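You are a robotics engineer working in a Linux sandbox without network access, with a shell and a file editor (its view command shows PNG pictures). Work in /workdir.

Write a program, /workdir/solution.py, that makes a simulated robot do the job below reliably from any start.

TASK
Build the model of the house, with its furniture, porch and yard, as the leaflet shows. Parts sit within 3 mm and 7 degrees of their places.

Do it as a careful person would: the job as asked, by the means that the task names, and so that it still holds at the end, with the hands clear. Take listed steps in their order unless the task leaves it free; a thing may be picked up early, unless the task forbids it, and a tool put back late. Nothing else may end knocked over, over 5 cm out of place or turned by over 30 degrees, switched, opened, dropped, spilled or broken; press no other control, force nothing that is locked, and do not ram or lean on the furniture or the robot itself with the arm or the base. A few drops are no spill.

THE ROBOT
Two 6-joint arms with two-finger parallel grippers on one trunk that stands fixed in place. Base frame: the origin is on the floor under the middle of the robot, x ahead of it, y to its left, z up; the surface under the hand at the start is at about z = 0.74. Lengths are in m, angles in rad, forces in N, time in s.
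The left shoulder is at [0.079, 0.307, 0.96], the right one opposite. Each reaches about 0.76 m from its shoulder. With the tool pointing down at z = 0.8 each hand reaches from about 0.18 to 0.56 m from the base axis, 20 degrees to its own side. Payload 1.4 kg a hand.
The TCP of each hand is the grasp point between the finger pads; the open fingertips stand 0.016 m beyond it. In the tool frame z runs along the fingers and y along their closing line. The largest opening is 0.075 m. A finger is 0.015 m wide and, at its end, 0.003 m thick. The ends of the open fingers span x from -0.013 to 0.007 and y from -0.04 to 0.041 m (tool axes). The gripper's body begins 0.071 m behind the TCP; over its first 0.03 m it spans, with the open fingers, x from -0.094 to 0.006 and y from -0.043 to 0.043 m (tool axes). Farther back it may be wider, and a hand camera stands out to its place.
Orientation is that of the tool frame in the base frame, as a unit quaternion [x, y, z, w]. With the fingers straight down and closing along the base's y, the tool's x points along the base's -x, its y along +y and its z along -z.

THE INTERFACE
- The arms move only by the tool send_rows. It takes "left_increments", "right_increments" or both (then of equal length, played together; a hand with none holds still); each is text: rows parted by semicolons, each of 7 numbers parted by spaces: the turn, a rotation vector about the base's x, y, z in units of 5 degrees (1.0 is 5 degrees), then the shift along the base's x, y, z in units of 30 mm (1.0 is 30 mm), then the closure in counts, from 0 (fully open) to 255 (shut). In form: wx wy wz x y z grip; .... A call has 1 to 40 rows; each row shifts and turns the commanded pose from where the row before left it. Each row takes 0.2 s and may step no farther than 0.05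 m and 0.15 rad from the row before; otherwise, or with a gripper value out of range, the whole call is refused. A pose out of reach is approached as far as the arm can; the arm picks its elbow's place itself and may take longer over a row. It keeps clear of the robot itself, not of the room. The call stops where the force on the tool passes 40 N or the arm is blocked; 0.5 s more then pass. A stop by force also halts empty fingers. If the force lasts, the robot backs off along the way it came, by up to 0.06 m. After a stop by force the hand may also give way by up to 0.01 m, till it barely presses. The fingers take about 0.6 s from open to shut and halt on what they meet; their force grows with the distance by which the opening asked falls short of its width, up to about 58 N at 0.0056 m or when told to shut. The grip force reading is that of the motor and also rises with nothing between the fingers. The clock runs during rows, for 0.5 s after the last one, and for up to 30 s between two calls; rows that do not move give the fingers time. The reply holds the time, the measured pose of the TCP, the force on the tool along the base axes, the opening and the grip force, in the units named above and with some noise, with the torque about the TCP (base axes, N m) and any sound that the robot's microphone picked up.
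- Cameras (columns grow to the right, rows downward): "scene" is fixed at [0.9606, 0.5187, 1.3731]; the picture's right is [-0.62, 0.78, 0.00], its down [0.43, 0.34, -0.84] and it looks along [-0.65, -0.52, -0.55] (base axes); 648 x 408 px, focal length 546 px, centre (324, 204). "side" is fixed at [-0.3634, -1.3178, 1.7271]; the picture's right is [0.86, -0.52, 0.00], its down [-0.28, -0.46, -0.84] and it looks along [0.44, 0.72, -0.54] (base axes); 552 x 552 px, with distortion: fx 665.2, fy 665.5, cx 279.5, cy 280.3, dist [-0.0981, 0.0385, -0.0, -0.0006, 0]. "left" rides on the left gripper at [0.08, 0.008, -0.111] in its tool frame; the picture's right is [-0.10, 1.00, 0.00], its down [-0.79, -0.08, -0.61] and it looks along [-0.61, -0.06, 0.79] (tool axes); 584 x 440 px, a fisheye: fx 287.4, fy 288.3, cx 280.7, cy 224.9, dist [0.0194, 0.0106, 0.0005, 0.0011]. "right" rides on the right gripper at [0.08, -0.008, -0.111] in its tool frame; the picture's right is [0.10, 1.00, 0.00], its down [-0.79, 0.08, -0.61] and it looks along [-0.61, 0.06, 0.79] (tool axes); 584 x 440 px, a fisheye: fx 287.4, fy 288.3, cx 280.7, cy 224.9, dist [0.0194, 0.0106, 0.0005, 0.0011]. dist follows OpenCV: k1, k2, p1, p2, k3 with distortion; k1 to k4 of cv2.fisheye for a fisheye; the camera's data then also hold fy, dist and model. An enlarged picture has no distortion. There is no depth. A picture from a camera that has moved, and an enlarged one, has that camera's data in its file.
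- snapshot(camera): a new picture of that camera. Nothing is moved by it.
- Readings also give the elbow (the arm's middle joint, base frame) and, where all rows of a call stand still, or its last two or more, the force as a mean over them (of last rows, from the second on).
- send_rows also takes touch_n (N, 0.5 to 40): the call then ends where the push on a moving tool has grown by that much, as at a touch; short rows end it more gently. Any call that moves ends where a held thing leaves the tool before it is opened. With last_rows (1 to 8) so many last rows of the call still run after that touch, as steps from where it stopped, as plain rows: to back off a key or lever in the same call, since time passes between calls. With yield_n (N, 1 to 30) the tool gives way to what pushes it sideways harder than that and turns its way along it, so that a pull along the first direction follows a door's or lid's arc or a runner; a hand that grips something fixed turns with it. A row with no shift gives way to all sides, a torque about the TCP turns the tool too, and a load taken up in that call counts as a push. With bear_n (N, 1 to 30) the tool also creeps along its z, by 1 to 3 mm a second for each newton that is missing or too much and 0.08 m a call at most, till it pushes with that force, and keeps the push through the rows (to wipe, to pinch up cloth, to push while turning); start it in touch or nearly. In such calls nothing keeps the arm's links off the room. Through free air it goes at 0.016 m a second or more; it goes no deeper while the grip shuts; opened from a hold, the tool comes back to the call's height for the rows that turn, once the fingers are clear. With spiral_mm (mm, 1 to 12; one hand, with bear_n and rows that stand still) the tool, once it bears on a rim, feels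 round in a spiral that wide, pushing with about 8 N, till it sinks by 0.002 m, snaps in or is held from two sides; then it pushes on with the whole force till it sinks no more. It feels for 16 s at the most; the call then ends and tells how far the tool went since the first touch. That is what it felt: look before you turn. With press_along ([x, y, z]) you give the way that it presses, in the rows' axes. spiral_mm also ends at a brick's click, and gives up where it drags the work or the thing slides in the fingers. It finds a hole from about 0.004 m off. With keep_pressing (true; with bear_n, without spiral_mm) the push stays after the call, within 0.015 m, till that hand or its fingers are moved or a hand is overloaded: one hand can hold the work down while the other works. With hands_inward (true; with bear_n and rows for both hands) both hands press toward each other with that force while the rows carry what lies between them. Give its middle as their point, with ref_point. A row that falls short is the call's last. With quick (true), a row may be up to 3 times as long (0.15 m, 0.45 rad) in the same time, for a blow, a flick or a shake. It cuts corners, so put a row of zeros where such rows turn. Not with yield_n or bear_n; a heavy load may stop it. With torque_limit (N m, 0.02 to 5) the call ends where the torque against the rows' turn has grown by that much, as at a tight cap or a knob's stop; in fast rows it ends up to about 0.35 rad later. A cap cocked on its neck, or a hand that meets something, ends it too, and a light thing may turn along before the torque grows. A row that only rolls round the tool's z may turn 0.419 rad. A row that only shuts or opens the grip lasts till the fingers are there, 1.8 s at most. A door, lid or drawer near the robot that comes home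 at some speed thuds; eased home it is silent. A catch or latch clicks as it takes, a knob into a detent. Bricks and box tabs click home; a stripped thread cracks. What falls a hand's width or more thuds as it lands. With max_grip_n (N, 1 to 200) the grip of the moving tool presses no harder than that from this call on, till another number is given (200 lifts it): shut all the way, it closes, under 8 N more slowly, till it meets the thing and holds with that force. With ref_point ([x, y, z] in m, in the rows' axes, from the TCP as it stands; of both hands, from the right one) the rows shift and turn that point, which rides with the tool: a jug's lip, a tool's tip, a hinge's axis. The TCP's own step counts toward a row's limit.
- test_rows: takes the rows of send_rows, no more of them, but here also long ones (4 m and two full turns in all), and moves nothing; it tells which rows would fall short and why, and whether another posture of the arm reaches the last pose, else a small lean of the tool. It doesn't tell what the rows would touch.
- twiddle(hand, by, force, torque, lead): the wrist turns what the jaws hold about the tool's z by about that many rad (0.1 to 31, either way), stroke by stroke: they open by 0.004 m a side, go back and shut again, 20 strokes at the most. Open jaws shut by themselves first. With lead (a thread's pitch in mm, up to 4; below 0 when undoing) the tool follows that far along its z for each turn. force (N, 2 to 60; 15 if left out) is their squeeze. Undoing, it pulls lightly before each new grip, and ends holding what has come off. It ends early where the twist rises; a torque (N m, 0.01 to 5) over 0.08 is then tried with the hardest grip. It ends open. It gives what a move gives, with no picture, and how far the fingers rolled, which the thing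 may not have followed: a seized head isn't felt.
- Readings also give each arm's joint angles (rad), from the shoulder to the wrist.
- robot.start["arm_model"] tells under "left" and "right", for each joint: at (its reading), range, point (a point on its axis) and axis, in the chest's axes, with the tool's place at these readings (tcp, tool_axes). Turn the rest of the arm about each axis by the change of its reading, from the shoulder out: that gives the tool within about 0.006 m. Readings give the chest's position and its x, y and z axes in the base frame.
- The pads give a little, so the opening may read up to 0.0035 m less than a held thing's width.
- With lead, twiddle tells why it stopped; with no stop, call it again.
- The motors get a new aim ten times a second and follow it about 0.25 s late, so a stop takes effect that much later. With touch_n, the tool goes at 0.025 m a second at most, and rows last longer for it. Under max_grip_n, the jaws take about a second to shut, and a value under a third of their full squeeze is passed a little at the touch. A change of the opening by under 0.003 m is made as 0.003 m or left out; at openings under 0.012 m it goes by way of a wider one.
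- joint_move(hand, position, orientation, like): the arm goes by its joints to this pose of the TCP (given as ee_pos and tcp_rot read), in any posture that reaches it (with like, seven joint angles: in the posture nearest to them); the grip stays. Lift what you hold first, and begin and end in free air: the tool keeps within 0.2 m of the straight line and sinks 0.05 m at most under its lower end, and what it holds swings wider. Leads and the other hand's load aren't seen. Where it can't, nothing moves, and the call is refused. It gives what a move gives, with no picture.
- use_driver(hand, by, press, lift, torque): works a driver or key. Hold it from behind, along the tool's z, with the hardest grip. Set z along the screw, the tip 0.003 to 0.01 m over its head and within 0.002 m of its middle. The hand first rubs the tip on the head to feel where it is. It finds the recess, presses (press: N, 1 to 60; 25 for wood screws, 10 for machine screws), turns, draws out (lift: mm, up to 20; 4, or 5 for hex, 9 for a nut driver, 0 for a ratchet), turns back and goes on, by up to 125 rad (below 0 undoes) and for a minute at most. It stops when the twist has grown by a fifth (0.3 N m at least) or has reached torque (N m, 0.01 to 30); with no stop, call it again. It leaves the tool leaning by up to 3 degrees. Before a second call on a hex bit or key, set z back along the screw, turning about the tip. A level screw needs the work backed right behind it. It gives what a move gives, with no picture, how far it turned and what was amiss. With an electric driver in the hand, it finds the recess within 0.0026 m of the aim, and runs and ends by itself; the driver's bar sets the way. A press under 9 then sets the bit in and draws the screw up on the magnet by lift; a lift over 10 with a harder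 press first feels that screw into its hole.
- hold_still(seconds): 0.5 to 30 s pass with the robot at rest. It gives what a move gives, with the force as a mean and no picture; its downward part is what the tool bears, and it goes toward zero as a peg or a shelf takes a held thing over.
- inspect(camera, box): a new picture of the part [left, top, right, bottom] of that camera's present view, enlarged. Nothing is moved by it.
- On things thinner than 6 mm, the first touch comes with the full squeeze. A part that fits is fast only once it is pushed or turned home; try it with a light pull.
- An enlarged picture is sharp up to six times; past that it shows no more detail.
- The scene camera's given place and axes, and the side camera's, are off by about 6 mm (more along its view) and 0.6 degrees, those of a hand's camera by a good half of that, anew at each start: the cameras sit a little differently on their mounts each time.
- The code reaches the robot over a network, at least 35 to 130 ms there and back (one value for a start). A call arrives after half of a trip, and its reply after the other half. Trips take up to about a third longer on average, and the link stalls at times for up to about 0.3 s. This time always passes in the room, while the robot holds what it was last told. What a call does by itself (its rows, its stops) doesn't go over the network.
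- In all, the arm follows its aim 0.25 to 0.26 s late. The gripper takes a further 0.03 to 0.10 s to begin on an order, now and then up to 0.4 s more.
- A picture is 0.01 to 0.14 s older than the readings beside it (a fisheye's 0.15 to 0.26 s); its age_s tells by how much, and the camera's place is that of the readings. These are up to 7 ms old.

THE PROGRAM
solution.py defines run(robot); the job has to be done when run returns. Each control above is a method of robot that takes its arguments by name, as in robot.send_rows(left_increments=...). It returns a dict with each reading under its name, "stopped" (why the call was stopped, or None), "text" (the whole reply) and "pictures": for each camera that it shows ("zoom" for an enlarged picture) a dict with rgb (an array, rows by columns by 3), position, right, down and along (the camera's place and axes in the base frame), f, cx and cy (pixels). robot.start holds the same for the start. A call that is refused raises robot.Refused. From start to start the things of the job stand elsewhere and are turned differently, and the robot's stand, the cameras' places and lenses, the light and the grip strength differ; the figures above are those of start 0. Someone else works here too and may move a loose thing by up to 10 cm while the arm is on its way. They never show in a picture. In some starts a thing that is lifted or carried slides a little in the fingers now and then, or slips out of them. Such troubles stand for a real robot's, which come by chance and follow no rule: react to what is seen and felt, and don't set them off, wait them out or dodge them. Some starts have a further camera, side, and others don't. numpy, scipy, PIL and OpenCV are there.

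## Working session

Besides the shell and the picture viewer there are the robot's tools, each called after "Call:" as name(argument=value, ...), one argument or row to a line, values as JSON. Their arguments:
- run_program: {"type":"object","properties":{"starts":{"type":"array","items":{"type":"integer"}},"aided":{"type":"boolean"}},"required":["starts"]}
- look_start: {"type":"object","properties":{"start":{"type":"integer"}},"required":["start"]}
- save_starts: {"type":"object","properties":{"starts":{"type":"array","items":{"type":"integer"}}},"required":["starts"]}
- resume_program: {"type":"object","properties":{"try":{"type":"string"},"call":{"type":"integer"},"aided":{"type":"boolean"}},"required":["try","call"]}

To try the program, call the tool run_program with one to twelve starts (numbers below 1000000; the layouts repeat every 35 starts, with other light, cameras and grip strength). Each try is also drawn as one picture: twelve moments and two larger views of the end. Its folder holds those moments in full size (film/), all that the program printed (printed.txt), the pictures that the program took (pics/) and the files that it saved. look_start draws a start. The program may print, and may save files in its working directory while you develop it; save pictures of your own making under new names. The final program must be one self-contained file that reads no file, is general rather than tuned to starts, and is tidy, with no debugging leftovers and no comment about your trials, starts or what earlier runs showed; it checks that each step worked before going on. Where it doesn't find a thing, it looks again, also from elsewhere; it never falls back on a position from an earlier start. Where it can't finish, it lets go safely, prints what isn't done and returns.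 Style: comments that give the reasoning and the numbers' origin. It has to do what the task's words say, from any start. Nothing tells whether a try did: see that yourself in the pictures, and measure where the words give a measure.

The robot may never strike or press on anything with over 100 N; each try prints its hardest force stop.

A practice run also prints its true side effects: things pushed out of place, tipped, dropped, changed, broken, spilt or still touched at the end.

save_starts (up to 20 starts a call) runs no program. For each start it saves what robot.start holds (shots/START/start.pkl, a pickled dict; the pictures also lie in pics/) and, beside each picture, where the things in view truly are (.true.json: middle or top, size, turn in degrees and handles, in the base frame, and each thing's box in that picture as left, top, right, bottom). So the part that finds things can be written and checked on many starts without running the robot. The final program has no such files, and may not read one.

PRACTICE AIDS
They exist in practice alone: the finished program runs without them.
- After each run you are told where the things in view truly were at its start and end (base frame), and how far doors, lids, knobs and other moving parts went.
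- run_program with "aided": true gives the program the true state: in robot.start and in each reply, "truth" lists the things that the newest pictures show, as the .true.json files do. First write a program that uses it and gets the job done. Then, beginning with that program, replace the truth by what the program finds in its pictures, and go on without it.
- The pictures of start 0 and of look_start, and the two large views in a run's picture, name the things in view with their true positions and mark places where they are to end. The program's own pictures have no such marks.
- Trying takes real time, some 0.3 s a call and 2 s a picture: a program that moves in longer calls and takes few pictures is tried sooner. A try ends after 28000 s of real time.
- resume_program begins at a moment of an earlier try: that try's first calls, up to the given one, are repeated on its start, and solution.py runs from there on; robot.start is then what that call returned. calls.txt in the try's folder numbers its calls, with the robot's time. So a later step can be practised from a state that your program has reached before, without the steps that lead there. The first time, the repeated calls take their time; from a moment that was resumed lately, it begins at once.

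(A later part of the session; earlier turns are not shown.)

```bash
cd /workdir/dev; cat h_build.py
```

```text
# ----------------------------------------------------------------------------------------------
# Handling: taking a part and putting it down, each watched and checked.
# ----------------------------------------------------------------------------------------------

GRIP = 35           # N
HOVER = 4 * MM      # a part is lined up this far above each gate
PECK = 5.5 * MM     # and then lowered this far past it; on the rim, these soft joints make about 4 N of that
CHAMFER = 1 * MM    # a part that is farther than this past a gate isn't on its rim
ALIGNED = 1.1 * MM  # the holes leave 1.25 mm a side
CENTRED = 0.7 * MM  # about one small move in three ends this near its aim
TRIES = 3           # after so many troubles with a held part, it is set down and taken afresh


def in_hand(part):
    """How a part may sit in the fingers: the pads fix it but for a slide and a turn between them."""
    return spread((0.4, 6, 0.4), (2.5, 0.35, 3), part.local[:3, 3] - Z * Kind.PINCH)


class Placing:
    """An arm, the part that it holds, and the seat and way round that this is to go into."""

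    def __init__(self, arm, seat, turn):
        self.arm, self.part, self.seat, self.turn = arm, arm.load, seat, turn
        self.watchers, self.shift = [arm], np.eye(4)

    def tool(self, height):
        """The tool's pose that has the part this high over its seat."""
        return self.seat.above(height) @ self.shift @ self.turn @ inv(self.part.local)

    def errors(self):
        return self.part.corners - apply(self.seat.T @ self.shift @ self.turn, self.part.shape.corners)

    @property
    def height(self):
        return self.errors()[:, 2].max()

    @property
    def aside(self):
        return np.sqrt(np.mean(length(self.errors()[:, :2]) ** 2))


class Handler(Scene):
    def roomiest(self, arm, tools, openings, obstacles):
        """The first of these openings that leaves the fingers 3 mm of room at the tool poses, or else the last."""
        q = arm.joints(np.array(tools))
        openings = np.minimum(openings, WIDEST)
        return next((opening for opening in openings if arm.clearance(q, opening, obstacles).min() > 3 * MM), openings[-1])

    def retreat(self, arm):
        """Draw the open fingers off what they are round, the way that gets them clearest."""
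        start, obstacles = arm.hand.T, self.obstacles() + (arm.other.bodies() if arm.other.load else [])
        along = start[:3, 2]
        shifts = np.array([unit(-along + aside) * distance for distance in (0.045, 0.03, 0.02)
                           for aside in (0, 0.6 * Z, *np.outer((0.5, -0.5, 1.5, -1.5), start[:3, 0]))])
        q = arm.joints(shifted(start, shifts[:, None] * np.linspace(0.2, 1, 5)[:, None]))
        room = arm.clearance(q.reshape(-1, 6), arm.opening, obstacles).reshape(len(q), -1)
        worth = 3 * room.min(1) + room[:, -1].clip(None, 0.015) + 0.005 * (unit(shifts) @ -along) + slack(q).min(1).clip(None, 0)
        arm.glide(shifted(start, shifts[worth.argmax()]))

    def release(self, arm):
        """Open as wide as there is room, so that the fingers leave without brushing the part."""
        obstacles = [thing for thing in self.obstacles(arm.load) if thing not in (TOP, self.tray, self.base)]
        obstacles += arm.other.bodies() if arm.other.load else []
        arm.load = None
        arm.open(self.roomiest(arm, [arm.hand.T], arm.opening + MM + LEAVE_GAP * np.array([3, 2, 1.5, 1]), obstacles))
        self.retreat(arm)

    def grasp(self, arm, part, grasp, width):
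        """Shut the fingers on a part, wherever it stands, or in the other hand."""
        giver, planned = arm.other if arm.other.load is part else None, part.T
        arm.set_opening(width + TAKE_GAP)
        self.travel(arm, arm.joints(backed(planned @ grasp)))
        # It may have been moved while the arm was on its way. One view tells its height and lean
        # poorly, so those are held to what is known.
        doubt = in_hand(part) if giver else spread((0.5, 0.5, 2), (2, 2, 0.4), planned[:3, 3] - part.middle)
        views = self.pictures(self.arms if giver else [arm], part.corners, 0.05)
        if not self.measure(views, part, doubt, reach=4 * MM) or not giver and self.face_about(views, part):
            part.shunned.append(grasp)
            self.doubts |= {} if giver else {part: 1}
            raise Trouble(f'the {part.kind.name} does not show before the {arm.name} hand')
        if not giver and any(thing.near(part, 0.05) for thing in self.doubtful):
            raise Trouble(f'things are not as they were round the {part.kind.name}')
        goal = part.T @ grasp
        if np.isinf(rate(arm, goal[None, None], width + TAKE_GAP, self.obstacles(part), -0.04)):
            raise NoWay(f'the {part.kind.name} needs another grasp')
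        arm.settle(backed(goal), 3 * MM, 1)
        arm.glide(backed(goal, 2 * MM))
        arm.settle(goal, 1.1 * MM)
        arm.shut(GRIP)
        # The pads give, so the opening reads a little short.
        if not -3.5 * MM < arm.opening - width < 2 * MM:
            part.shunned.append(grasp)
            self.doubts |= {} if giver else {part: 1}
            arm.open(max(width + TAKE_GAP, arm.opening + LEAVE_GAP))
            self.retreat(arm)
            raise Trouble(f'the fingers missed the {part.kind.name}')
        arm.load, part.squared, part.failures = part, inv(grasp), 0
        part.attach(arm.hand)
        part.square()

    def take(self, arm, part, grasp, width):
        """Pick a part up, or take it from the other hand."""
        self.grasp(arm, part, grasp, width)
        if arm.other.load is part:
            self.release(arm.other)
        else:
            arm.glide(shifted(arm.hand.T, Z * (part.kind.depth + 12 * MM)))

    def attend(self, placing, heights):
        """Bring the other hand's camera to bear on the seat, out of the way of the arm at these heights."""
        arm, seat = placing.arm, placing.seat
        swept = [body for h in heights for body in arm.bodies(arm.joints(placing.tool(h)), arm.opening + LEAVE_GAP)]
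        if self.face([arm.other], seat.middle, [arm.camera.T], seat, swept):
            placing.watchers.append(arm.other)

    def watch(self, placing):
        """Measure the held part against its seat."""
        part, seat = placing.part, placing.seat
        points = np.vstack([part.corners, seat.corners[seat.shape.corners[:, 2] <= 0]])
        views = self.pictures(placing.watchers, points)
        if len(views) < 2 or part.failures:  # one camera alone tells little of how far off things are
            views += self.overlook(points)
        part.square()
        shown = self.measure(views, part, in_hand(part), [seat.parent])
        if self.face_about(views, part):
            part.squared = part.squared @ at(yaw=180)
            raise Trouble(f'the {part.kind.name} is held the other way round')
        if not shown and (part.failures < 2 * TRIES or seat.gates[0]):  # on level ground it can be set down unseen
            raise Trouble(f'the {part.kind.name} does not show in the {placing.arm.name} hand')
        if not self.doubts.keys().isdisjoint(seat.lineage()):
            raise Trouble(f'the place of the {part.kind.name} has moved')

    def way_in(self, seat, part, gate):
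        """The shift that gives a part room at a gate made by other parts, which stand as their play lets them."""
        neighbours = [thing for thing in self.things if thing.parent is seat.parent and thing is not part]
        if seat.kind is PORCH and gate:
            tops = [apply(inv(seat.T) @ thing.T, Z * COLUMN.shape.high[2]) for thing in neighbours if thing.kind is COLUMN]
            return pose(p=np.mean(tops, 0) * (1, 1, 0))
        shifts = lattice(np.linspace(-1.2, 1.2, 13), np.linspace(-1.2, 1.2, 13), 0)
        room = gaps(apply(seat.above(gate - 5 * MM) @ shifts, part.shape.skin(4 * MM)), 0, neighbours, 1.5 * MM).min(1)
        return shifts[(room - 0.1 * length(shifts[:, :3, 3])).argmax()]

    def thread(self, placing, gate):
        """Get the part through a gate. Each move ends about a millimetre off, so it may take some tries."""
        arm, inside = placing.arm, gate - PECK / 2
        for _ in range(8):
            self.watch(placing)
            if placing.height < inside:
                return
            far = arm.miss(placing.tool(gate + HOVER)) > 4 * ALIGNED
            if placing.height > gate - CHAMFER:
                arm.settle(placing.tool(gate + HOVER), ALIGNED, 5)
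                if far:
                    continue
            lag = arm.lag
            arm.glide(placing.tool(gate - PECK))
            if inside < placing.height < gate - CHAMFER:  # it is in, and friction has held the arm back
                arm.glide(placing.tool(gate - PECK))
            if placing.height > inside:
                arm.glide(placing.tool(gate + HOVER), lag=lag)
        raise Trouble(f'the {placing.part.kind.name} did not go in')

    def set_down(self, placing):
        """Centre the part just over its seat, let go, and see how it sits."""
        arm, part, seat = placing.arm, placing.part, placing.seat
        if seat in self.seats:
            # Half of the play of what it is on is made up for.
            placing.shift = pose(p=apply(inv(seat.T), seat.ideal[:3, 3]) * (0.5, 0.5, 0)) @ BIAS.get(seat.kind, np.eye(4))
        for tries in range(9):
            if placing.height < seat.kind.drop and (placing.aside < CENTRED or tries > 5 or seat not in self.seats):
                break
            if not arm.glide(placing.tool(0.5 * MM - 0.2 * MM * tries), 0.8 if tries else 1):
                break
        if placing.height > seat.kind.drop + MM:
            raise Trouble(f'the {seat.kind.name} does not go down')
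        self.place(part, seat.landing(part))
        self.release(arm)
        shown = self.measure(self.pictures(placing.watchers, part.corners), part, part.play, [seat.parent])
        self.place(part, part.T)
        if not shown or not seat.holds(part):
            self.doubts[part] = 1

    def put(self, arm, seat, turn):
        """Bring the held part to a seat and into it, watched by both hands' cameras."""
        placing, part, kind = Placing(arm, seat, turn), arm.load, seat.kind
        # The house may be moved while the arm is on its way, so the part comes in above all of it if it can.
        near = seat.gates[0] + OVERHEAD
        skyline = max(thing.corners[:, 2].max() for thing in self.things if seat.lineage()[-1] in thing.lineage())
        tops = np.linspace(max(near, skyline - seat.T[2, 3] + kind.depth + 10 * MM), near, 5)
        costs = rate(arm, np.array([[placing.tool(top)] for top in tops]), arm.opening, self.obstacles(part), SPARES[0])
        top = tops[np.r_[np.isfinite(costs[:-1]), True].argmax()]
        self.travel(arm, arm.joints(placing.tool(top)))
        self.attend(placing, (top, near, 0))
        self.watch(placing)
        if any(thing.near(seat, 0.05) for thing in self.doubtful):
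            raise Trouble(f'things are not as they were round the place of the {kind.name}')
        if np.isinf(put_costs(arm, seat, (turn @ inv(part.local))[None], np.array([arm.opening + MM]),
                              self.obstacles(part), -0.04, kind.drop)[0, 0]):
            raise NoWay(f'the {kind.name} sits askew in the fingers')
        arm.settle(placing.tool(top), 3 * MM, 1)
        try:
            for number, gate in enumerate(seat.gates):
                placing.shift = self.way_in(seat, part, gate)
                # Between close neighbours the way down is made in short steps, each put right.
                for height in np.linspace(placing.height, gate + HOVER, 4 if number else 2)[1:]:
                    arm.glide(placing.tool(height))
                    arm.settle(placing.tool(height), 1.5 * ALIGNED, 1)
                    if placing.height > height + 6 * MM:
                        raise Trouble(f'the {kind.name} is caught on its way down')
                if gate:
                    self.thread(placing, gate)
                else:
                    self.watch(placing)
            self.set_down(placing)
        except Trouble as trouble:
            if arm.load and not isinstance(trouble, Stopped):
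                arm.glide(shifted(arm.hand.T, Z * max(near - placing.height, 5 * MM)))
            raise

    def reseat(self, seat, part):
        """Move a part within the play of its seat, without lifting it. Says whether a hand could get at it."""
        grasps, widths, costs = part.kind.grasps
        costs = np.array([take_costs(arm, part.kind, part.T, grasps, widths, self.obstacles(part)) + costs[:, None] for arm in self.arms])
        if np.isinf(costs.min()):
            return False
        a, i, k = np.unravel_index(costs.argmin(), costs.shape)
        arm, turn = self.arms[a], seat.way_round(part)
        self.grasp(arm, part, part.kind.turns[k] @ grasps[i], widths[i])
        placing = Placing(arm, seat, turn)
        try:
            self.attend(placing, (0,))
            self.watch(placing)
            self.set_down(placing)
        finally:
            if arm.load:
                self.place(part, part.T)
                self.release(arm)
        return True

    def put_right(self, seat, part):
        """Look closely at a part that seems to sit badly, and move it if it does."""
        if self.confirm(part) and seat.holds(part) and not seat.true(part):
            part.reseats += 1
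            part.buried = not self.reseat(seat, part) and not seat.tolerates(part)


# ----------------------------------------------------------------------------------------------
# Building: one move at a time, each chosen from how things stand now.
# ----------------------------------------------------------------------------------------------

PATIENCE = 16  # troubles in a row, without a step gained, before the job is given up
# The house is looked over before and after the walls are covered, and at the end: after so many steps.
INSPECTIONS = {number + after for number, (kind, _, _) in enumerate(STEPS) if kind in (FLOOR, ROOF) for after in (0, 1)} | {len(STEPS)}


class Builder(Handler):
    inspected = None  # how many steps were done when the house was last looked over

    @property
    def held(self):
        return next((arm.load for arm in self.arms if arm.load), None)

    @property
    def done(self):
        """The parts of the steps that are done, from the first on."""
        return list(itertools.takewhile(lambda part: part and not part.buried, map(self.sitter, self.seats)))

    def spots(self, part, lying=False):
        """Places to set a part down, upright or lying: free holders that fit it, and level room that no seat needs."""
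        kind, others = part.kind, self.obstacles(part)
        spots = [Seat(kind, T, self.tray) for kinds, T in SLOTS if kind in kinds]
        spots = [spot for spot in spots if gaps(spot.corners + Z * kind.depth, 0, [o for o in others if o is not self.tray]).min() > 3 * MM]
        tops = [(self.base, 130, 100, 0), (self.tray, 175, 450, 0)]
        tops += [(floor, 66, 46, 11) for floor in self.done if floor.kind is FLOOR and floor is not part]
        rests = np.array(kind.rests[1:] if lying else kind.rests[:kind.stands])
        for top, x, y, z in tops if len(rests) else ():
            local = at(RANDOM.uniform(-x, x, 2000), RANDOM.uniform(-y, y, 2000), z, RANDOM.uniform(0, 360, 2000)) @ RANDOM.choice(rests, 2000)
            local = local[(np.abs(apply(local, kind.shape.corners)[..., :2]) < (x * MM, y * MM)).all((1, 2))][:600]
            skin = apply(top.T @ local, kind.shape.skin(8 * MM))
            holes = [seat for seat in self.seats if seat.parent is top and seat.local[2, 3] < (z + 1) * MM]
            free = ((gaps(skin + Z * 3 * MM, 0, [top]).min(1) > 2.5 * MM) & (gaps(skin, 0, holes).min(1) > 0)
                    & (gaps(skin, 0, [o for o in others if o not in (top, TOP, self.tray)]).min(1) > 6 * MM))
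            spots += [Seat(kind, T, top, (0,)) for T in local[free][:60]]
        # Both hands reach best straight ahead of the robot.
        return sorted(spots, key=lambda spot: length(spot.middle[:2] - (0.36, 0)) + 0.15 * RANDOM.random())

    def above(self, body, lowest, highest):
        """The parts, other than those of finished steps, that a body would meet between these lifts."""
        def depth(one, other):
            return -gaps(apply(one.T, one.shape.skin(4 * MM)), 0, [other]).min()

        swept, but = [Body(body.shape, shifted(body.T, Z * lift)) for lift in np.linspace(lowest, highest, 5)], (body, self.held, *self.done)
        return [part for part in self.parts[1:] if part in self.things and part not in but
                and any(max(depth(part, other), depth(other, part)) > 2.2 * MM for other in swept)]

    def uppermost(self, part):
        """The part itself if it can be lifted, or else the one that has to come off it first."""
        def foot(body):
            return body.corners[:, 2].min()

        riders = [rider for rider in self.above(part, 6 * MM, 20 * MM) + self.riders(part) if foot(rider) > foot(part)]
        return self.uppermost(max(riders, key=foot)) if riders else part

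    def plan(self, part, seat, *ignored):
        """The next move toward a seat; with less room to spare if there is no other way."""
        for spare in SPARES:
            with contextlib.suppress(NoWay):
                return next_move(self.arms, part, seat, lambda: self.spots(part), self.obstacles(part, *ignored), spare)
        return None

    def in_the_way(self, part, seat, others):
        """The hand as it would take a part if these others were gone, and those of them that it would meet."""
        move = self.plan(part, seat, *others)
        if not move:
            return [], []
        _, arm, grasp, width = move
        q = arm.joints(np.array([part.T @ grasp, backed(part.T @ grasp)]))
        return arm.bodies(q[0], width + TAKE_GAP)[3:4], [other for other in others if arm.clearance(q, width + TAKE_GAP, [other]).min() < 2 * MM]

    def plan_aside(self, part, shunned=(), lying=False):
        """The next move that gets a part away from these places, best to where later steps won't hem it in."""
        later = [seat for seat in self.seats[len(self.done):] if seat.parent in self.things]
        spots = [spot for spot in self.spots(part, lying) if gaps(spot.corners, 0, shunned, 0.05).min() > 0.03]
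        spots.sort(key=lambda spot: gaps(spot.corners, 0, later, 0.05).min() < 0.045)
        for spot, spare in itertools.product(spots[:25] + spots[25::5], SPARES[::2]):
            with contextlib.suppress(NoWay):
                return next_move(self.arms, part, spot, None, self.obstacles(part), spare)
        return None

    def perform(self, part, action, arm, *rest):
        if action == 'take':
            self.take(arm, part, *rest)
        elif action == 'put':
            self.put(arm, *rest)
        else:
            self.travel(arm, rest[0])
            self.take(rest[1], part, *rest[2:])

    def advance(self, seat):
        """One move toward filling a seat: with its part, or with what is in the way of that."""
        loose = [part for part in self.parts[1:] if part in self.things and part not in self.done]
        fitting = [part for part in loose if part.kind is seat.kind]
        fitting.sort(key=lambda part: (not part.buried, part is not self.held, any(self.sitter(other) is part for other in self.seats),
                                       length(part.middle - seat.middle)))
        blockers = [part for part in self.above(seat, 0, seat.gates[0] + OVERHEAD) if part is not fitting[0]]
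        if fitting[0].buried and not blockers and not self.held:
            fitting[0].buried = False
            return None
        held, weary = self.held, self.held and self.held.failures >= TRIES
        move = weary and self.plan_aside(held)
        if move:
            self.perform(held, *move)
            held.shunned.append(inv(held.squared))
            self.doubts |= dict.fromkeys((held, seat.parent), 1)
            return None
        for part in [] if blockers or fitting[0].buried else fitting:
            if self.held is part or not self.held and self.uppermost(part) is part:
                move = self.plan(part, seat)
                if move:
                    return self.perform(part, *move)
        wanted, others = [seat, fitting[0]], [part for part in loose if part not in fitting]
        neighbours = [part for part in others if any(part.near(place, place.shape.radius + 0.03) for place in wanted)]
        neighbours.sort(key=lambda part: min(length(part.middle - place.middle) for place in wanted))
        if not (held or blockers or fitting[0].buried):
            hand, blockers = self.in_the_way(fitting[0], seat, others)
            wanted += hand
        for part in [held] if held else map(self.uppermost, blockers + neighbours):
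            move = self.plan_aside(part, [place for place in wanted if place is not part]) or weary and self.plan_aside(part, lying=True)
            if move:
                return self.perform(part, *move)
        if not self.held:
            self.doubts[fitting[0]] = 1
        raise NoWay(f'no grasp brings the {seat.kind.name} to its place')

    def recover(self, arm):
        """After a stop: see whether the load is still there, and doubt all that the hand may have hit."""
        part, arm.load = arm.load, None
        arm.send([arm.aim], rest=3)
        if part and arm.opening > Arm.EMPTY:
            arm.load = part
        elif part:
            part.attach(None)
            part.lost = True
        tips = arm.hand.T[:3, 3]
        for thing in self.parts:
            if thing in self.things and thing is not self.held and gaps(tips[None], 0, [thing], 0.1)[0] < 0.04:
                self.doubts[thing] = 1

    def step(self):
        """Clear up a doubt, look for what is missing, or make a move. Says whether there is more to do."""
        done = self.done
        seat = self.seats[len(done)] if len(done) < len(self.seats) else None
        doubtful = [part for part in self.doubtful if part is not self.held]
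        # A part that a later step needs may yet turn up; only the present step's can't be done without.
        needed = self.base.lost or seat and all(part not in self.things or part in done for part in self.parts if part.kind is seat.kind)
        untrue = [(place, part) for place, part in zip(self.seats, done) if part.reseats < 3 and not place.true(part)]
        if doubtful:
            self.confirm(max(doubtful, key=lambda part: part.shape.radius))
        elif needed or any(part.searches < 2 for part in self.missing):
            self.seek()
            if self.missing:
                raise Trouble('not found: ' + ', '.join(part.kind.name for part in self.missing))
        elif untrue and not self.held:
            self.put_right(*untrue[0])
        elif self.inspected != len(done) and not self.held and len(done) in INSPECTIONS:
            self.inspected = len(done)
            self.inspect()
        elif seat:
            self.advance(seat)
        else:
            return False
        return True

    def build(self):
        troubles, best, stopped = 0, 0, None
        for _ in range(30 * len(self.seats)):
            try:
                if stopped:
                    self.recover(stopped)
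                    stopped = None
                if not self.step():
                    return
            except Trouble as trouble:
                print(f'Step {len(self.done) + 1}: {trouble}.')
                troubles, stopped = troubles + 1, getattr(trouble, 'arm', None)
                if self.held:
                    self.held.failures += 1
            if len(self.done) > best:
                troubles, best = 0, len(self.done)
                for arm in self.arms:
                    arm.wary = 0
            if troubles > PATIENCE:
                return

    def finish(self):
        """Set down what is still held, and take the hands away."""
        for _ in range(3):
            with contextlib.suppress(Trouble):
                move = self.held and self.plan_aside(self.held)
                if move:
                    self.perform(self.held, *move)
        for arm in self.arms:
            with contextlib.suppress(Trouble):
                if arm.load:
                    # With no place for it, it is lowered till it is just clear of what is under it.
                    drops = np.arange(0, 0.3, 0.004)
                    q = arm.joints(shifted(arm.hand.T, -drops[:, None] * Z))
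                    free = (slack(q) > 0) & (arm.clearance(q, arm.opening, self.obstacles(arm.load), arm.cargo) > 0)
                    arm.follow(q[:max(1, free.argmin())], 0.016)
                    self.release(arm)
                self.park(arm)


def run(robot):
    builder = Builder(robot)
    for _ in range(4):
        try:
            builder.survey()
        except Trouble as trouble:
            print(f'Looking round: {trouble}.')
            builder.finish()
            builder.forget()
        else:
            builder.build()
            break
    builder.finish()
    undone = [seat.kind.name for seat in builder.seats if not builder.sitter(seat)]
    print('Not in place: ' + ', '.join(undone) + '.' if undone else 'The house is built.')
```

```bash
cd /workdir/dev; ./mk; ls -la ../solution.py; cat /sys/fs/cgroup/memory.events 2>/dev/null
```

```text
-rw-r--r-- 1 agent agent 153330 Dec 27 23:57 ../solution.py
```

Call:
run_program(
  starts=[68,58,36,76,44,47,49,51],
)

```text
start 68: the program ran to its end; ended at 2575 s after 1020 calls; force stops 0; side effects: none; picture: runs/027_start68/film.png
truly, at the start (base frame, m): model lawn base middle [0.365, -0.078, 0.76], turned 167.0 degrees; brick doorway wall middle [0.245, 0.2, 0.788], turned -90.0 degrees; long brick wall middle [0.335, 0.2, 0.788], turned -90.0 degrees; short brick wall middle [0.44, 0.135, 0.788], turned 0.0 degrees; short brick wall middle [0.44, 0.225, 0.788], turned 0.0 degrees; long blue wall middle [0.2, 0.2, 0.788], turned -90.0 degrees; long blue wall middle [0.29, 0.2, 0.788], turned -90.0 degrees; short blue wall middle [0.44, 0.18, 0.788], turned 0.0 degrees; short blue wall middle [0.44, 0.27, 0.788], turned 0.0 degrees; tiny dining table middle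 [0.215, 0.335, 0.764], turned -90.0 degrees; tiny sofa middle [0.377, 0.42, 0.755], turned -162.0 degrees; tiny bed middle [0.458, 0.437, 0.755], turned -73.0 degrees; porch column middle [0.47, -0.44, 0.785], turned -90.0 degrees; porch column middle [0.26, -0.44, 0.785], turned -90.0 degrees; porch roof middle [0.296, 0.327, 0.761], turned -116.0 degrees; model tree middle [0.315, -0.44, 0.786], turned -90.0 degrees
truly, at the end (base frame, m): model lawn base middle [0.365, -0.078, 0.76], turned 167.0 degrees; brick doorway wall middle [0.37, -0.055, 0.798], turned -14.0 degrees; long brick wall middle [0.347, -0.156, 0.798], turned -14.0 degrees; short brick wall middle [0.288, -0.089, 0.798], turned -103.0 degrees; short brick wall middle [0.429, -0.122, 0.798], turned -103.0 degrees; long blue wall middle [0.347, -0.156, 0.871], turned 167.0 degrees; long blue wall middle [0.371, -0.054, 0.871], turned -13.0 degrees; short blue wall middle [0.288, -0.088, 0.871], turned -103.0 degrees; short blue wall middle [0.429, -0.122, 0.871], turned -103.0 degrees; tiny dining table middle [0.327, -0.098, 0.778], turned 167.0 degrees; tiny sofa middle [0.383, -0.124, 0.778], turned 166.0 degrees; tiny bed middle [0.317, -0.096, 0.851], turned 167.0 degrees; porch column middle [0.395, -0.032, 0.795], turned -13.0 degrees; porch column middle [0.359, -0.023, 0.795], turned -13.0 degrees; porch roof middle [0.377, -0.028, 0.833], turned 167.0 degrees; model tree middle [0.246, -0.114, 0.796], turned 12.0 degrees
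 RESEAT c209 doorway_w 4.0 7.4
  !! call 868 stopped in row 6 (right hand): the held thing left the tool; the commanded pose is now the measured one []
TROUBLE c868 step 19 the right arm stopped: stopped in row 6 (right hand): the held thing left the tool; the commanded pose is now the measured one
seated 20 worst [1.3 3.8] confirms 18
time 2123 calls 1020 mem 905

start 58: the program ran to its end; ended at 2330 s after 954 calls; force stops 0; side effects: none; picture: runs/027_start58/film.png
truly, at the start (base frame, m): model lawn base middle [0.445, -0.1, 0.76], turned -90.0 degrees; brick doorway wall middle [0.345, 0.15, 0.788], turned -90.0 degrees; long brick wall middle [0.435, 0.15, 0.788], turned -90.0 degrees; short brick wall middle [0.54, 0.085, 0.788], turned 0.0 degrees; short brick wall middle [0.54, 0.175, 0.788], turned 0.0 degrees; long blue wall middle [0.3, 0.15, 0.788], turned -90.0 degrees; long blue wall middle [0.39, 0.15, 0.788], turned -90.0 degrees; short blue wall middle [0.54, 0.13, 0.788], turned 0.0 degrees; short blue wall middle [0.54, 0.22, 0.788], turned 0.0 degrees; tiny dining table middle [0.342, 0.275, 0.764], turned 143.0 degrees; tiny sofa middle [0.546, 0.368, 0.759], turned -142.0 degrees; tiny bed middle [0.514, 0.296, 0.764], turned -127.0 degrees; porch column middle [0.57, -0.49, 0.785], turned -90.0 degrees; porch column middle [0.36, -0.49, 0.785], turned -90.0 degrees; porch roof middle [0.643, 0.34, 0.757], turned -139.0 degrees; model tree middle [0.405, -0.466, 0.782], turned 81.0 degrees
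truly, at the end (base frame, m): model lawn base middle [0.445, -0.1, 0.76], turned -90.0 degrees; brick doorway wall middle [0.421, -0.1, 0.798], turned -90.0 degrees; long brick wall middle [0.525, -0.1, 0.798], turned -90.0 degrees; short brick wall middle [0.473, -0.172, 0.798], turned 0.0 degrees; short brick wall middle [0.473, -0.028, 0.798], turned 0.0 degrees; long blue wall middle [0.525, -0.1, 0.871], turned -91.0 degrees; long blue wall middle [0.421, -0.1, 0.871], turned -90.0 degrees; short blue wall middle [0.472, -0.172, 0.871], turned -1.0 degrees; short blue wall middle [0.474, -0.028, 0.871], turned 0.0 degrees; tiny dining table middle [0.473, -0.132, 0.778], turned 90.0 degrees; porch column middle [0.393, -0.119, 0.795], turned -90.0 degrees; porch column middle [0.393, -0.081, 0.795], turned 90.0 degrees; porch roof middle [0.393, -0.1, 0.833], turned -90.0 degrees; model tree middle [0.379, 0.0, 0.796], turned -123.0 degrees; model tree middle [0.507, -0.208, 0.796], turned -47.0 degrees; tiny yard sign middle [0.375, -0.188, 0.787], turned 90.0 degrees
 RESEAT c828 long_blue 4.0 7.3
seated 20 worst [1.8 3.4] confirms 12
time 1859 calls 954 mem 904

start 36: the program ran to its end; ended at 2252 s after 895 calls; force stops 0; side effects: none; picture: runs/027_start36/film.png
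truly, at the start (base frame, m): model lawn base middle [0.345, -0.05, 0.76], turned -90.0 degrees; brick doorway wall middle [0.245, 0.2, 0.788], turned -90.0 degrees; long brick wall middle [0.335, 0.2, 0.788], turned -90.0 degrees; short brick wall middle [0.44, 0.135, 0.788], turned 0.0 degrees; short brick wall middle [0.44, 0.225, 0.788], turned 0.0 degrees; long blue wall middle [0.2, 0.2, 0.788], turned -90.0 degrees; long blue wall middle [0.29, 0.2, 0.788], turned -90.0 degrees; short blue wall middle [0.44, 0.18, 0.788], turned 0.0 degrees; short blue wall middle [0.44, 0.27, 0.788], turned 0.0 degrees; tiny dining table middle [0.239, 0.363, 0.764], turned -140.0 degrees; tiny sofa middle [0.326, 0.317, 0.764], turned -44.0 degrees; tiny bed middle [0.409, 0.365, 0.764], turned 16.0 degrees; porch column middle [0.47, -0.44, 0.785], turned -90.0 degrees; porch column middle [0.26, -0.44, 0.785], turned -90.0 degrees; porch roof middle [0.511, 0.358, 0.761], turned -127.0 degrees; model tree middle [0.369, -0.461, 0.782], turned -140.0 degrees
truly, at the end (base frame, m): model lawn base middle [0.345, -0.05, 0.76], turned -90.0 degrees; brick doorway wall middle [0.321, -0.05, 0.798], turned -90.0 degrees; long brick wall middle [0.425, -0.05, 0.798], turned -90.0 degrees; short brick wall middle [0.373, -0.122, 0.798], turned 0.0 degrees; short brick wall middle [0.373, 0.022, 0.798], turned 0.0 degrees; long blue wall middle [0.426, -0.049, 0.871], turned -90.0 degrees; long blue wall middle [0.322, -0.05, 0.871], turned -90.0 degrees; short blue wall middle [0.374, -0.122, 0.871], turned 0.0 degrees; short blue wall middle [0.374, 0.022, 0.871], turned 0.0 degrees; tiny dining table middle [0.373, -0.082, 0.778], turned -90.0 degrees; tiny sofa middle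 [0.385, -0.022, 0.778], turned -90.0 degrees; tiny bed middle [0.374, -0.092, 0.851], turned -89.0 degrees; porch column middle [0.293, -0.069, 0.795], turned 0.0 degrees; porch column middle [0.293, -0.031, 0.795], turned 0.0 degrees; porch roof middle [0.293, -0.051, 0.833], turned -91.0 degrees; model tree middle [0.407, -0.158, 0.796], turned -116.0 degrees
seated 20 worst [2.  3.6] confirms 12
time 1837 calls 895 mem 907

start 76: the program ran to its end; ended at 2115 s after 851 calls; force stops 0; side effects: none; picture: runs/027_start76/film.png
truly, at the start (base frame, m): model lawn base middle [0.359, -0.015, 0.76], turned -12.0 degrees; brick doorway wall middle [0.245, 0.2, 0.788], turned -90.0 degrees; long brick wall middle [0.335, 0.2, 0.788], turned -90.0 degrees; short brick wall middle [0.44, 0.135, 0.788], turned 0.0 degrees; short brick wall middle [0.44, 0.225, 0.788], turned 0.0 degrees; long blue wall middle [0.2, 0.2, 0.788], turned -90.0 degrees; long blue wall middle [0.29, 0.2, 0.788], turned -90.0 degrees; short blue wall middle [0.44, 0.18, 0.788], turned 0.0 degrees; short blue wall middle [0.44, 0.27, 0.788], turned 0.0 degrees; tiny dining table middle [0.241, 0.398, 0.764], turned -111.0 degrees; tiny sofa middle [0.491, 0.435, 0.755], turned 27.0 degrees; tiny bed middle [0.403, 0.306, 0.764], turned 85.0 degrees; porch column middle [0.47, -0.44, 0.785], turned -90.0 degrees; porch column middle [0.26, -0.44, 0.785], turned -90.0 degrees; porch roof middle [0.402, 0.38, 0.761], turned -43.0 degrees; model tree middle [0.315, -0.44, 0.786], turned -90.0 degrees
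truly, at the end (base frame, m): model lawn base middle [0.359, -0.015, 0.76], turned -12.0 degrees; brick doorway wall middle [0.354, -0.039, 0.798], turned -12.0 degrees; long brick wall middle [0.376, 0.063, 0.798], turned -12.0 degrees; short brick wall middle [0.435, -0.003, 0.798], turned -103.0 degrees; short brick wall middle [0.295, 0.027, 0.798], turned -102.0 degrees; long blue wall middle [0.377, 0.063, 0.871], turned 167.0 degrees; long blue wall middle [0.355, -0.038, 0.871], turned -12.0 degrees; short blue wall middle [0.436, -0.003, 0.871], turned -103.0 degrees; short blue wall middle [0.295, 0.028, 0.871], turned -103.0 degrees; tiny dining table middle [0.396, 0.005, 0.778], turned 168.0 degrees; tiny sofa middle [0.34, 0.03, 0.778], turned -12.0 degrees; tiny bed middle [0.407, 0.004, 0.851], turned -12.0 degrees; porch column middle [0.367, -0.07, 0.795], turned -12.0 degrees; porch column middle [0.329, -0.062, 0.795], turned -12.0 degrees; porch roof middle [0.348, -0.066, 0.833], turned 168.0 degrees; model tree middle [0.247, -0.058, 0.796], turned -53.0 degrees
seated 20 worst [1.9 3. ] confirms 11
time 1719 calls 851 mem 905

start 44: the program ran to its end; ended at 2191 s after 877 calls; force stops 0; side effects: none; picture: runs/027_start44/film.png
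truly, at the start (base frame, m): model lawn base middle [0.395, -0.1, 0.76], turned -90.0 degrees; brick doorway wall middle [0.295, 0.15, 0.788], turned -90.0 degrees; long brick wall middle [0.385, 0.15, 0.788], turned -90.0 degrees; short brick wall middle [0.49, 0.085, 0.788], turned 0.0 degrees; short brick wall middle [0.49, 0.175, 0.788], turned 0.0 degrees; long blue wall middle [0.25, 0.15, 0.788], turned -90.0 degrees; long blue wall middle [0.34, 0.15, 0.788], turned -90.0 degrees; short blue wall middle [0.49, 0.13, 0.788], turned 0.0 degrees; short blue wall middle [0.49, 0.22, 0.788], turned 0.0 degrees; tiny dining table middle [0.285, 0.342, 0.764], turned -171.0 degrees; tiny sofa middle [0.417, 0.294, 0.764], turned 104.0 degrees; tiny bed middle [0.466, 0.383, 0.755], turned 100.0 degrees; porch column middle [0.52, -0.49, 0.785], turned -90.0 degrees; porch column middle [0.31, -0.49, 0.785], turned -90.0 degrees; porch roof middle [0.349, 0.367, 0.758], turned -100.0 degrees; model tree middle [0.373, -0.38, 0.782], turned -163.0 degrees
truly, at the end (base frame, m): model lawn base middle [0.395, -0.1, 0.76], turned -90.0 degrees; brick doorway wall middle [0.371, -0.1, 0.798], turned -90.0 degrees; long brick wall middle [0.475, -0.1, 0.798], turned -90.0 degrees; short brick wall middle [0.423, -0.172, 0.798], turned 0.0 degrees; short brick wall middle [0.423, -0.028, 0.798], turned 0.0 degrees; long blue wall middle [0.476, -0.1, 0.871], turned -90.0 degrees; long blue wall middle [0.372, -0.1, 0.871], turned -90.0 degrees; short blue wall middle [0.424, -0.172, 0.871], turned 0.0 degrees; short blue wall middle [0.424, -0.028, 0.871], turned 0.0 degrees; tiny dining table middle [0.423, -0.132, 0.778], turned -90.0 degrees; tiny sofa middle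 [0.435, -0.072, 0.778], turned -90.0 degrees; tiny bed middle [0.424, -0.141, 0.851], turned -90.0 degrees; porch column middle [0.343, -0.119, 0.795], turned 0.0 degrees; porch column middle [0.343, -0.081, 0.795], turned 0.0 degrees; porch roof middle [0.343, -0.1, 0.833], turned 90.0 degrees; model tree middle [0.329, 0.0, 0.796], turned -18.0 degrees
seated 20 worst [1.9 3.5] confirms 11
time 1842 calls 877 mem 904

start 47: the program ran to its end; ended at 2164 s after 901 calls; force stops 0; side effects: none; picture: runs/027_start47/film.png
truly, at the start (base frame, m): model lawn base middle [0.345, -0.05, 0.76], turned -90.0 degrees; brick doorway wall middle [0.245, 0.2, 0.788], turned -90.0 degrees; long brick wall middle [0.335, 0.2, 0.788], turned -90.0 degrees; short brick wall middle [0.44, 0.135, 0.788], turned 0.0 degrees; short brick wall middle [0.44, 0.225, 0.788], turned 0.0 degrees; long blue wall middle [0.2, 0.2, 0.788], turned -90.0 degrees; long blue wall middle [0.29, 0.2, 0.788], turned -90.0 degrees; short blue wall middle [0.44, 0.18, 0.788], turned 0.0 degrees; short blue wall middle [0.44, 0.27, 0.788], turned 0.0 degrees; tiny dining table middle [0.215, 0.335, 0.764], turned -90.0 degrees; tiny sofa middle [0.499, 0.415, 0.755], turned 8.0 degrees; tiny bed middle [0.363, 0.323, 0.764], turned 160.0 degrees; porch column middle [0.47, -0.44, 0.785], turned -90.0 degrees; porch column middle [0.26, -0.44, 0.785], turned -90.0 degrees; porch roof middle [0.513, 0.344, 0.761], turned 164.0 degrees; model tree middle [0.315, -0.44, 0.786], turned -90.0 degrees
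truly, at the end (base frame, m): model lawn base middle [0.345, -0.05, 0.76], turned -90.0 degrees; brick doorway wall middle [0.321, -0.05, 0.798], turned -90.0 degrees; long brick wall middle [0.425, -0.05, 0.798], turned -90.0 degrees; short brick wall middle [0.373, -0.122, 0.798], turned 0.0 degrees; short brick wall middle [0.373, 0.022, 0.798], turned 0.0 degrees; long blue wall middle [0.426, -0.051, 0.871], turned -90.0 degrees; long blue wall middle [0.322, -0.051, 0.871], turned -90.0 degrees; short blue wall middle [0.374, -0.123, 0.871], turned 0.0 degrees; short blue wall middle [0.374, 0.021, 0.871], turned 0.0 degrees; tiny dining table middle [0.373, -0.082, 0.778], turned 90.0 degrees; tiny sofa middle [0.385, -0.022, 0.778], turned -90.0 degrees; tiny bed middle [0.374, -0.093, 0.851], turned -90.0 degrees; porch column middle [0.293, -0.069, 0.795], turned 90.0 degrees; porch column middle [0.293, -0.031, 0.795], turned 0.0 degrees; porch roof middle [0.293, -0.05, 0.833], turned 90.0 degrees; model tree middle [0.279, 0.05, 0.796], turned 69.0 degrees
seated 20 worst [2.  3.8] confirms 10
time 1803 calls 901 mem 904

start 49: the program ran to its end; ended at 3536 s after 1343 calls; force stops 0; side effects: none; picture: runs/027_start49/film.png
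truly, at the start (base frame, m): model lawn base middle [0.345, -0.05, 0.76], turned -90.0 degrees; brick doorway wall middle [0.245, 0.2, 0.788], turned -90.0 degrees; long brick wall middle [0.335, 0.2, 0.788], turned -90.0 degrees; short brick wall middle [0.44, 0.135, 0.788], turned 0.0 degrees; short brick wall middle [0.44, 0.225, 0.788], turned 0.0 degrees; long blue wall middle [0.2, 0.2, 0.788], turned -90.0 degrees; long blue wall middle [0.29, 0.2, 0.788], turned -90.0 degrees; short blue wall middle [0.44, 0.18, 0.788], turned 0.0 degrees; short blue wall middle [0.44, 0.27, 0.788], turned 0.0 degrees; tiny dining table middle [0.215, 0.335, 0.764], turned -90.0 degrees; tiny sofa middle [0.496, 0.368, 0.764], turned 169.0 degrees; tiny bed middle [0.384, 0.43, 0.755], turned -91.0 degrees; porch column middle [0.47, -0.44, 0.785], turned -90.0 degrees; porch column middle [0.26, -0.44, 0.785], turned -90.0 degrees; porch roof middle [0.542, 0.308, 0.757], turned -158.0 degrees; model tree middle [0.322, -0.412, 0.782], turned -86.0 degrees
truly, at the end (base frame, m): model lawn base middle [0.345, -0.05, 0.76], turned -90.0 degrees; brick doorway wall middle [0.321, -0.05, 0.798], turned -90.0 degrees; long brick wall middle [0.426, -0.05, 0.798], turned -90.0 degrees; short brick wall middle [0.373, -0.122, 0.798], turned 0.0 degrees; short brick wall middle [0.373, 0.022, 0.798], turned 0.0 degrees; long blue wall middle [0.427, -0.049, 0.871], turned -90.0 degrees; long blue wall middle [0.323, -0.05, 0.871], turned -90.0 degrees; short blue wall middle [0.376, -0.121, 0.871], turned 0.0 degrees; short blue wall middle [0.376, 0.023, 0.871], turned 0.0 degrees; tiny dining table middle [0.373, -0.082, 0.778], turned 90.0 degrees; tiny sofa middle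 [0.385, -0.022, 0.778], turned -90.0 degrees; tiny bed middle [0.376, -0.091, 0.851], turned -90.0 degrees; porch column middle [0.293, -0.069, 0.795], turned 90.0 degrees; porch column middle [0.293, -0.031, 0.795], turned 0.0 degrees; porch roof middle [0.293, -0.05, 0.833], turned -90.0 degrees; model tree middle [0.279, 0.05, 0.796], turned 14.0 degrees
TROUBLE c927 step 19 the chimney pot did not go in
 RESEAT c1006 upper_flo 2.7 0.2
 RESEAT c1015 upper_flo 2.6 0.4
 RESEAT c1024 upper_flo 2.7 0.2
 RESEAT c1039 bed 3.7 0.9
 RESEAT c1094 bed 3.3 0.9
 RESEAT c1107 bed 3.3 0.9
 RESEAT c1116 long_blue 7.6 8.8
 RESEAT c1150 long_blue 6.5 7.3
TROUBLE c1336 step 20 the chimney pot did not go in
TROUBLE c1336 step 20 no grasp brings the chimney pot to its place
TROUBLE c1336 step 20 no grasp brings the chimney pot to its place
TROUBLE c1336 step 20 no grasp brings the chimney pot to its place
TROUBLE c1336 step 20 no grasp brings the chimney pot to its place
TROUBLE c1336 step 20 no grasp brings the chimney pot to its place
TROUBLE c1336 step 20 no grasp brings the chimney pot to its place
TROUBLE c1336 step 20 no grasp brings the chimney pot to its place
TROUBLE c1336 step 20 no grasp brings the chimney pot to its place
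TROUBLE c1336 step 20 no grasp brings the chimney pot to its place
TROUBLE c1336 step 20 no grasp brings the chimney pot to its place
TROUBLE c1336 step 20 no grasp brings the chimney pot to its place
TROUBLE c1336 step 20 no grasp brings the chimney pot to its place
TROUBLE c1336 step 20 no grasp brings the chimney pot to its place
TROUBLE c1336 step 20 no grasp brings the chimney pot to its place
TROUBLE c1336 step 20 no grasp brings the chimney pot to its place
seated 19 worst [1.8 2. ] confirms 25
time 2649 calls 1343 mem 906

start 51: the program ran to its end; ended at 1789 s after 585 calls; force stops 0; side effects: none; picture: runs/027_start51/film.png
truly, at the start (base frame, m): model lawn base middle [0.384, -0.101, 0.76], turned -92.0 degrees; brick doorway wall middle [0.291, 0.151, 0.788], turned -92.0 degrees; long brick wall middle [0.38, 0.149, 0.788], turned -92.0 degrees; short brick wall middle [0.484, 0.081, 0.788], turned -2.0 degrees; short brick wall middle [0.486, 0.171, 0.788], turned -2.0 degrees; long blue wall middle [0.246, 0.153, 0.788], turned -92.0 degrees; long blue wall middle [0.335, 0.15, 0.788], turned -92.0 degrees; short blue wall middle [0.485, 0.126, 0.788], turned -2.0 degrees; short blue wall middle [0.487, 0.216, 0.788], turned -2.0 degrees; tiny dining table middle [0.264, 0.287, 0.764], turned -92.0 degrees; tiny sofa middle [0.562, 0.363, 0.755], turned -35.0 degrees; tiny bed middle [0.376, 0.313, 0.764], turned 137.0 degrees; porch column middle [0.498, -0.494, 0.785], turned -92.0 degrees; porch column middle [0.288, -0.489, 0.785], turned -92.0 degrees; porch roof middle [0.486, 0.34, 0.761], turned -174.0 degrees; model tree middle [0.343, -0.49, 0.786], turned -92.0 degrees
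truly, at the end (base frame, m): model lawn base middle [0.384, -0.101, 0.76], turned -92.0 degrees; brick doorway wall middle [0.359, -0.101, 0.798], turned -91.0 degrees; long brick wall middle [0.464, -0.103, 0.798], turned -92.0 degrees; short brick wall middle [0.41, -0.174, 0.798], turned -2.0 degrees; short brick wall middle [0.414, -0.03, 0.798], turned -1.0 degrees; long blue wall middle [0.246, 0.153, 0.788], turned -92.0 degrees; long blue wall middle [0.335, 0.15, 0.788], turned -92.0 degrees; short blue wall middle [0.485, 0.126, 0.788], turned -2.0 degrees; short blue wall middle [0.487, 0.216, 0.788], turned -2.0 degrees; tiny dining table middle [0.411, -0.134, 0.778], turned -92.0 degrees; tiny sofa middle [0.425, -0.074, 0.778], turned -92.0 degrees; tiny bed middle [0.376, 0.313, 0.764], turned 137.0 degrees; porch column middle [0.331, -0.119, 0.795], turned 88.0 degrees; porch column middle [0.332, -0.081, 0.795], turned -1.0 degrees; porch roof middle [0.486, 0.34, 0.761], turned -174.0 degrees; model tree middle [0.343, -0.49, 0.786], turned -92.0 degrees
TROUBLE c165 step 2 the table sits askew in the fingers
TROUBLE c416 step 9 no grasp brings the porch roof to its place
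TROUBLE c444 step 9 no grasp brings the porch roof to its place
TROUBLE c449 step 9 no grasp brings the porch roof to its place
TROUBLE c454 step 9 no grasp brings the porch roof to its place
TROUBLE c458 step 9 no grasp brings the porch roof to its place
TROUBLE c462 step 9 no grasp brings the porch roof to its place
TROUBLE c467 step 9 no grasp brings the porch roof to its place
TROUBLE c471 step 9 no grasp brings the porch roof to its place
TROUBLE c497 step 9 no grasp brings the porch roof to its place
TROUBLE c504 step 9 no grasp brings the porch roof to its place
TROUBLE c514 step 9 no grasp brings the porch roof to its place
TROUBLE c519 step 9 no grasp brings the porch roof to its place
TROUBLE c524 step 9 no grasp brings the porch roof to its place
TROUBLE c528 step 9 no grasp brings the porch roof to its place
TROUBLE c550 step 9 no grasp brings the porch roof to its place
TROUBLE c579 step 9 no grasp brings the porch roof to its place
TROUBLE c583 step 9 no grasp brings the porch roof to its place
seated 8 worst [1.6 2. ] confirms 28
time 1494 calls 585 mem 904
```

```bash
cd /workdir/dev; cat lg; cat pl; ./pl 027_start51 380 600 | uniq | head -70
```

```text
#!/bin/sh
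# lg run from to : log between calls
python3 - "$@" <<'E'
import sys,re,glob
f=glob.glob('/workdir/runs/%s*/log.txt'%sys.argv[1])[0]; a,b=int(sys.argv[2]),int(sys.argv[3]); c=0
for l in open(f):
    m=re.search(r'\bc(\d+)\b',l)
    if m: c=int(m.group(1))
    if a<=c<=b and not l.startswith('Step') and (len(sys.argv)<5 or re.search(sys.argv[4],l)): print(re.sub(r'\[ ','[',re.sub(r'(?<=\S) +',' ',l.rstrip())).replace('. ',' ').replace('.]',']').replace('-0 ','0 ')[:200])
E
#!/usr/bin/env python3
# pl run : one line per take / put
import sys,re,glob
def sq(l): return re.sub(r'\[ ','[',re.sub(r'(?<=\S) +',' ',l.strip())).replace('. ',' ').replace('.]',']').replace('-0 ','0 ')
f=glob.glob('/workdir/runs/%s*/log.txt'%sys.argv[1])[0]; a,b=(int(sys.argv[2]),int(sys.argv[3])) if len(sys.argv)>2 else (0,99999); line=''; c=0; rel=[]
def flush():
    global line,rel
    if line and a<=c0<=b: print(line,*rel[-3:])
    line='';rel=[]
c0=0
for l in open(f):
    l=sq(l); m=re.search(r'\bc(\d+)\b',l)
    if m: c=int(m[1])
    if l.startswith(('TAKE','PUT')): flush(); c0=c; w=l.split(); line=' '.join([w[0][0]+w[1][1:],w[2][0],w[3]]+(['SPOT'] if 'SPOT' in l else [])+['L'+re.findall(r'lean (\d+)',l)[-1]])
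    elif l.startswith('shut'): line+=' '+l
    elif l.startswith('rel'): rel.append(l[4:])
    elif l.startswith('TROUBLE'): flush(); a<=c<=b and print('  !',l[8:])
    elif l.startswith('confirm'): flush(); c0=c; line='  '+' '.join(l.split()[:2])
    elif l.startswith('near') and line.startswith('  confirm'): line+=' '+re.search(r'\d\.\d\d',l)[0]+' '+l[l.index('['):l.index(']')+1]
    elif l.startswith(('there','NOT THERE')): line+=' '+l
    elif l.startswith('result'): line+=' m'+l.split('misfit')[1]
    elif l.startswith(('INSPECT','RESEAT')): flush(); c0=c; line=l
    elif l.startswith('STEP'): flush()
flush()
T390 r column L10 shut 9.1 31.8 [0.2 -0.2 0.3 1 0.2 0.2]
P397 r column L10 m 0.2 0.4 [0 0 -0.5 0.8 -0.9 11.4] [0 -0.2 0.1 0.1 -0.3 2.9] [-0.1 -0.2 0.4 0.1 0 -0.2]
  ! c416 step 9 no grasp brings the porch roof to its place
  confirm porch_roo 0.28 [14.2 -65.4 123.2 -30 16.9 -19.9] NOT THERE
  confirm porch_roo 0.30 [2.1 -7.1 1.9 -5.7 1.1 -2.4] there
  ! c444 step 9 no grasp brings the porch roof to its place
  confirm porch_roo 0.30 [-13.4 2.7 143 37.5 11.3 1.9] there
  ! c449 step 9 no grasp brings the porch roof to its place
  confirm porch_roo 0.30 [-27.2 -11.4 -31.2 -8.8 -14.7 -6.2] there
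  ! c454 step 9 no grasp brings the porch roof to its place
  confirm porch_roo 0.35 [8 85.1 -20.9 1.9 -11.7 -6 ] there
  ! c458 step 9 no grasp brings the porch roof to its place
  confirm porch_roo 0.30 [25.4 -80.4 27.6 13.6 22.3 11.1] there
  ! c462 step 9 no grasp brings the porch roof to its place
  confirm porch_roo 0.29 [24.4 -12.9 -149.4 -37.7 4 -6 ] there
  ! c467 step 9 no grasp brings the porch roof to its place
  confirm porch_roo 0.29 [-44 72.4 72.5 25.3 15.9 0.4] there
  ! c471 step 9 no grasp brings the porch roof to its place
  confirm porch_roo 0.27 [56.3 20.9 66.2 12.1 -16.1 6 ] NOT THERE
  confirm porch_roo 0.31 [-80.7 -44 56.2 20.1 -28.2 26.6] there
  ! c497 step 9 no grasp brings the porch roof to its place
  confirm porch_roo 0.34 [4.2 31.5 -11.3 1 -2.9 -4 ] there
  ! c504 step 9 no grasp brings the porch roof to its place
  confirm porch_roo 0.30 [3 -13.9 0.5 5.6 6.7 -1.2] there
  ! c514 step 9 no grasp brings the porch roof to its place
  confirm porch_roo 0.29 [-8.6 -14.2 -5.2 4.3 -11.5 3.1] there
  ! c519 step 9 no grasp brings the porch roof to its place
  confirm porch_roo 0.29 [-8.2 -30.8 15 0.3 3.1 5.4] there
  ! c524 step 9 no grasp brings the porch roof to its place
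  confirm porch_roo 0.33 [12.6 3.1 -11.3 17.4 7.1 -10.1] there
  ! c528 step 9 no grasp brings the porch roof to its place
  confirm porch_roo 0.25 [4 11.2 -8.4 -11 -20.9 6 ] NOT THERE
  confirm porch_roo 0.29 [-6.9 -7.5 6.1 -10.4 -3.3 0.1] there
  ! c550 step 9 no grasp brings the porch roof to its place
  confirm porch_roo 0.27 [11.5 9.9 3.5 8 -11.2 0 ] NOT THERE
  confirm porch_roo 0.26 [18.9 -29.2 9.3 5.2 6 -1.2] NOT THERE
  confirm porch_roo 0.29 [5 -23.7 -17.8 -4.1 -0.7 -2.1] there
  ! c579 step 9 no grasp brings the porch roof to its place
  confirm porch_roo 0.30 [61.7 44.1 75.8 17.5 18.2 4.4] there
  ! c583 step 9 no grasp brings the porch roof to its place
```

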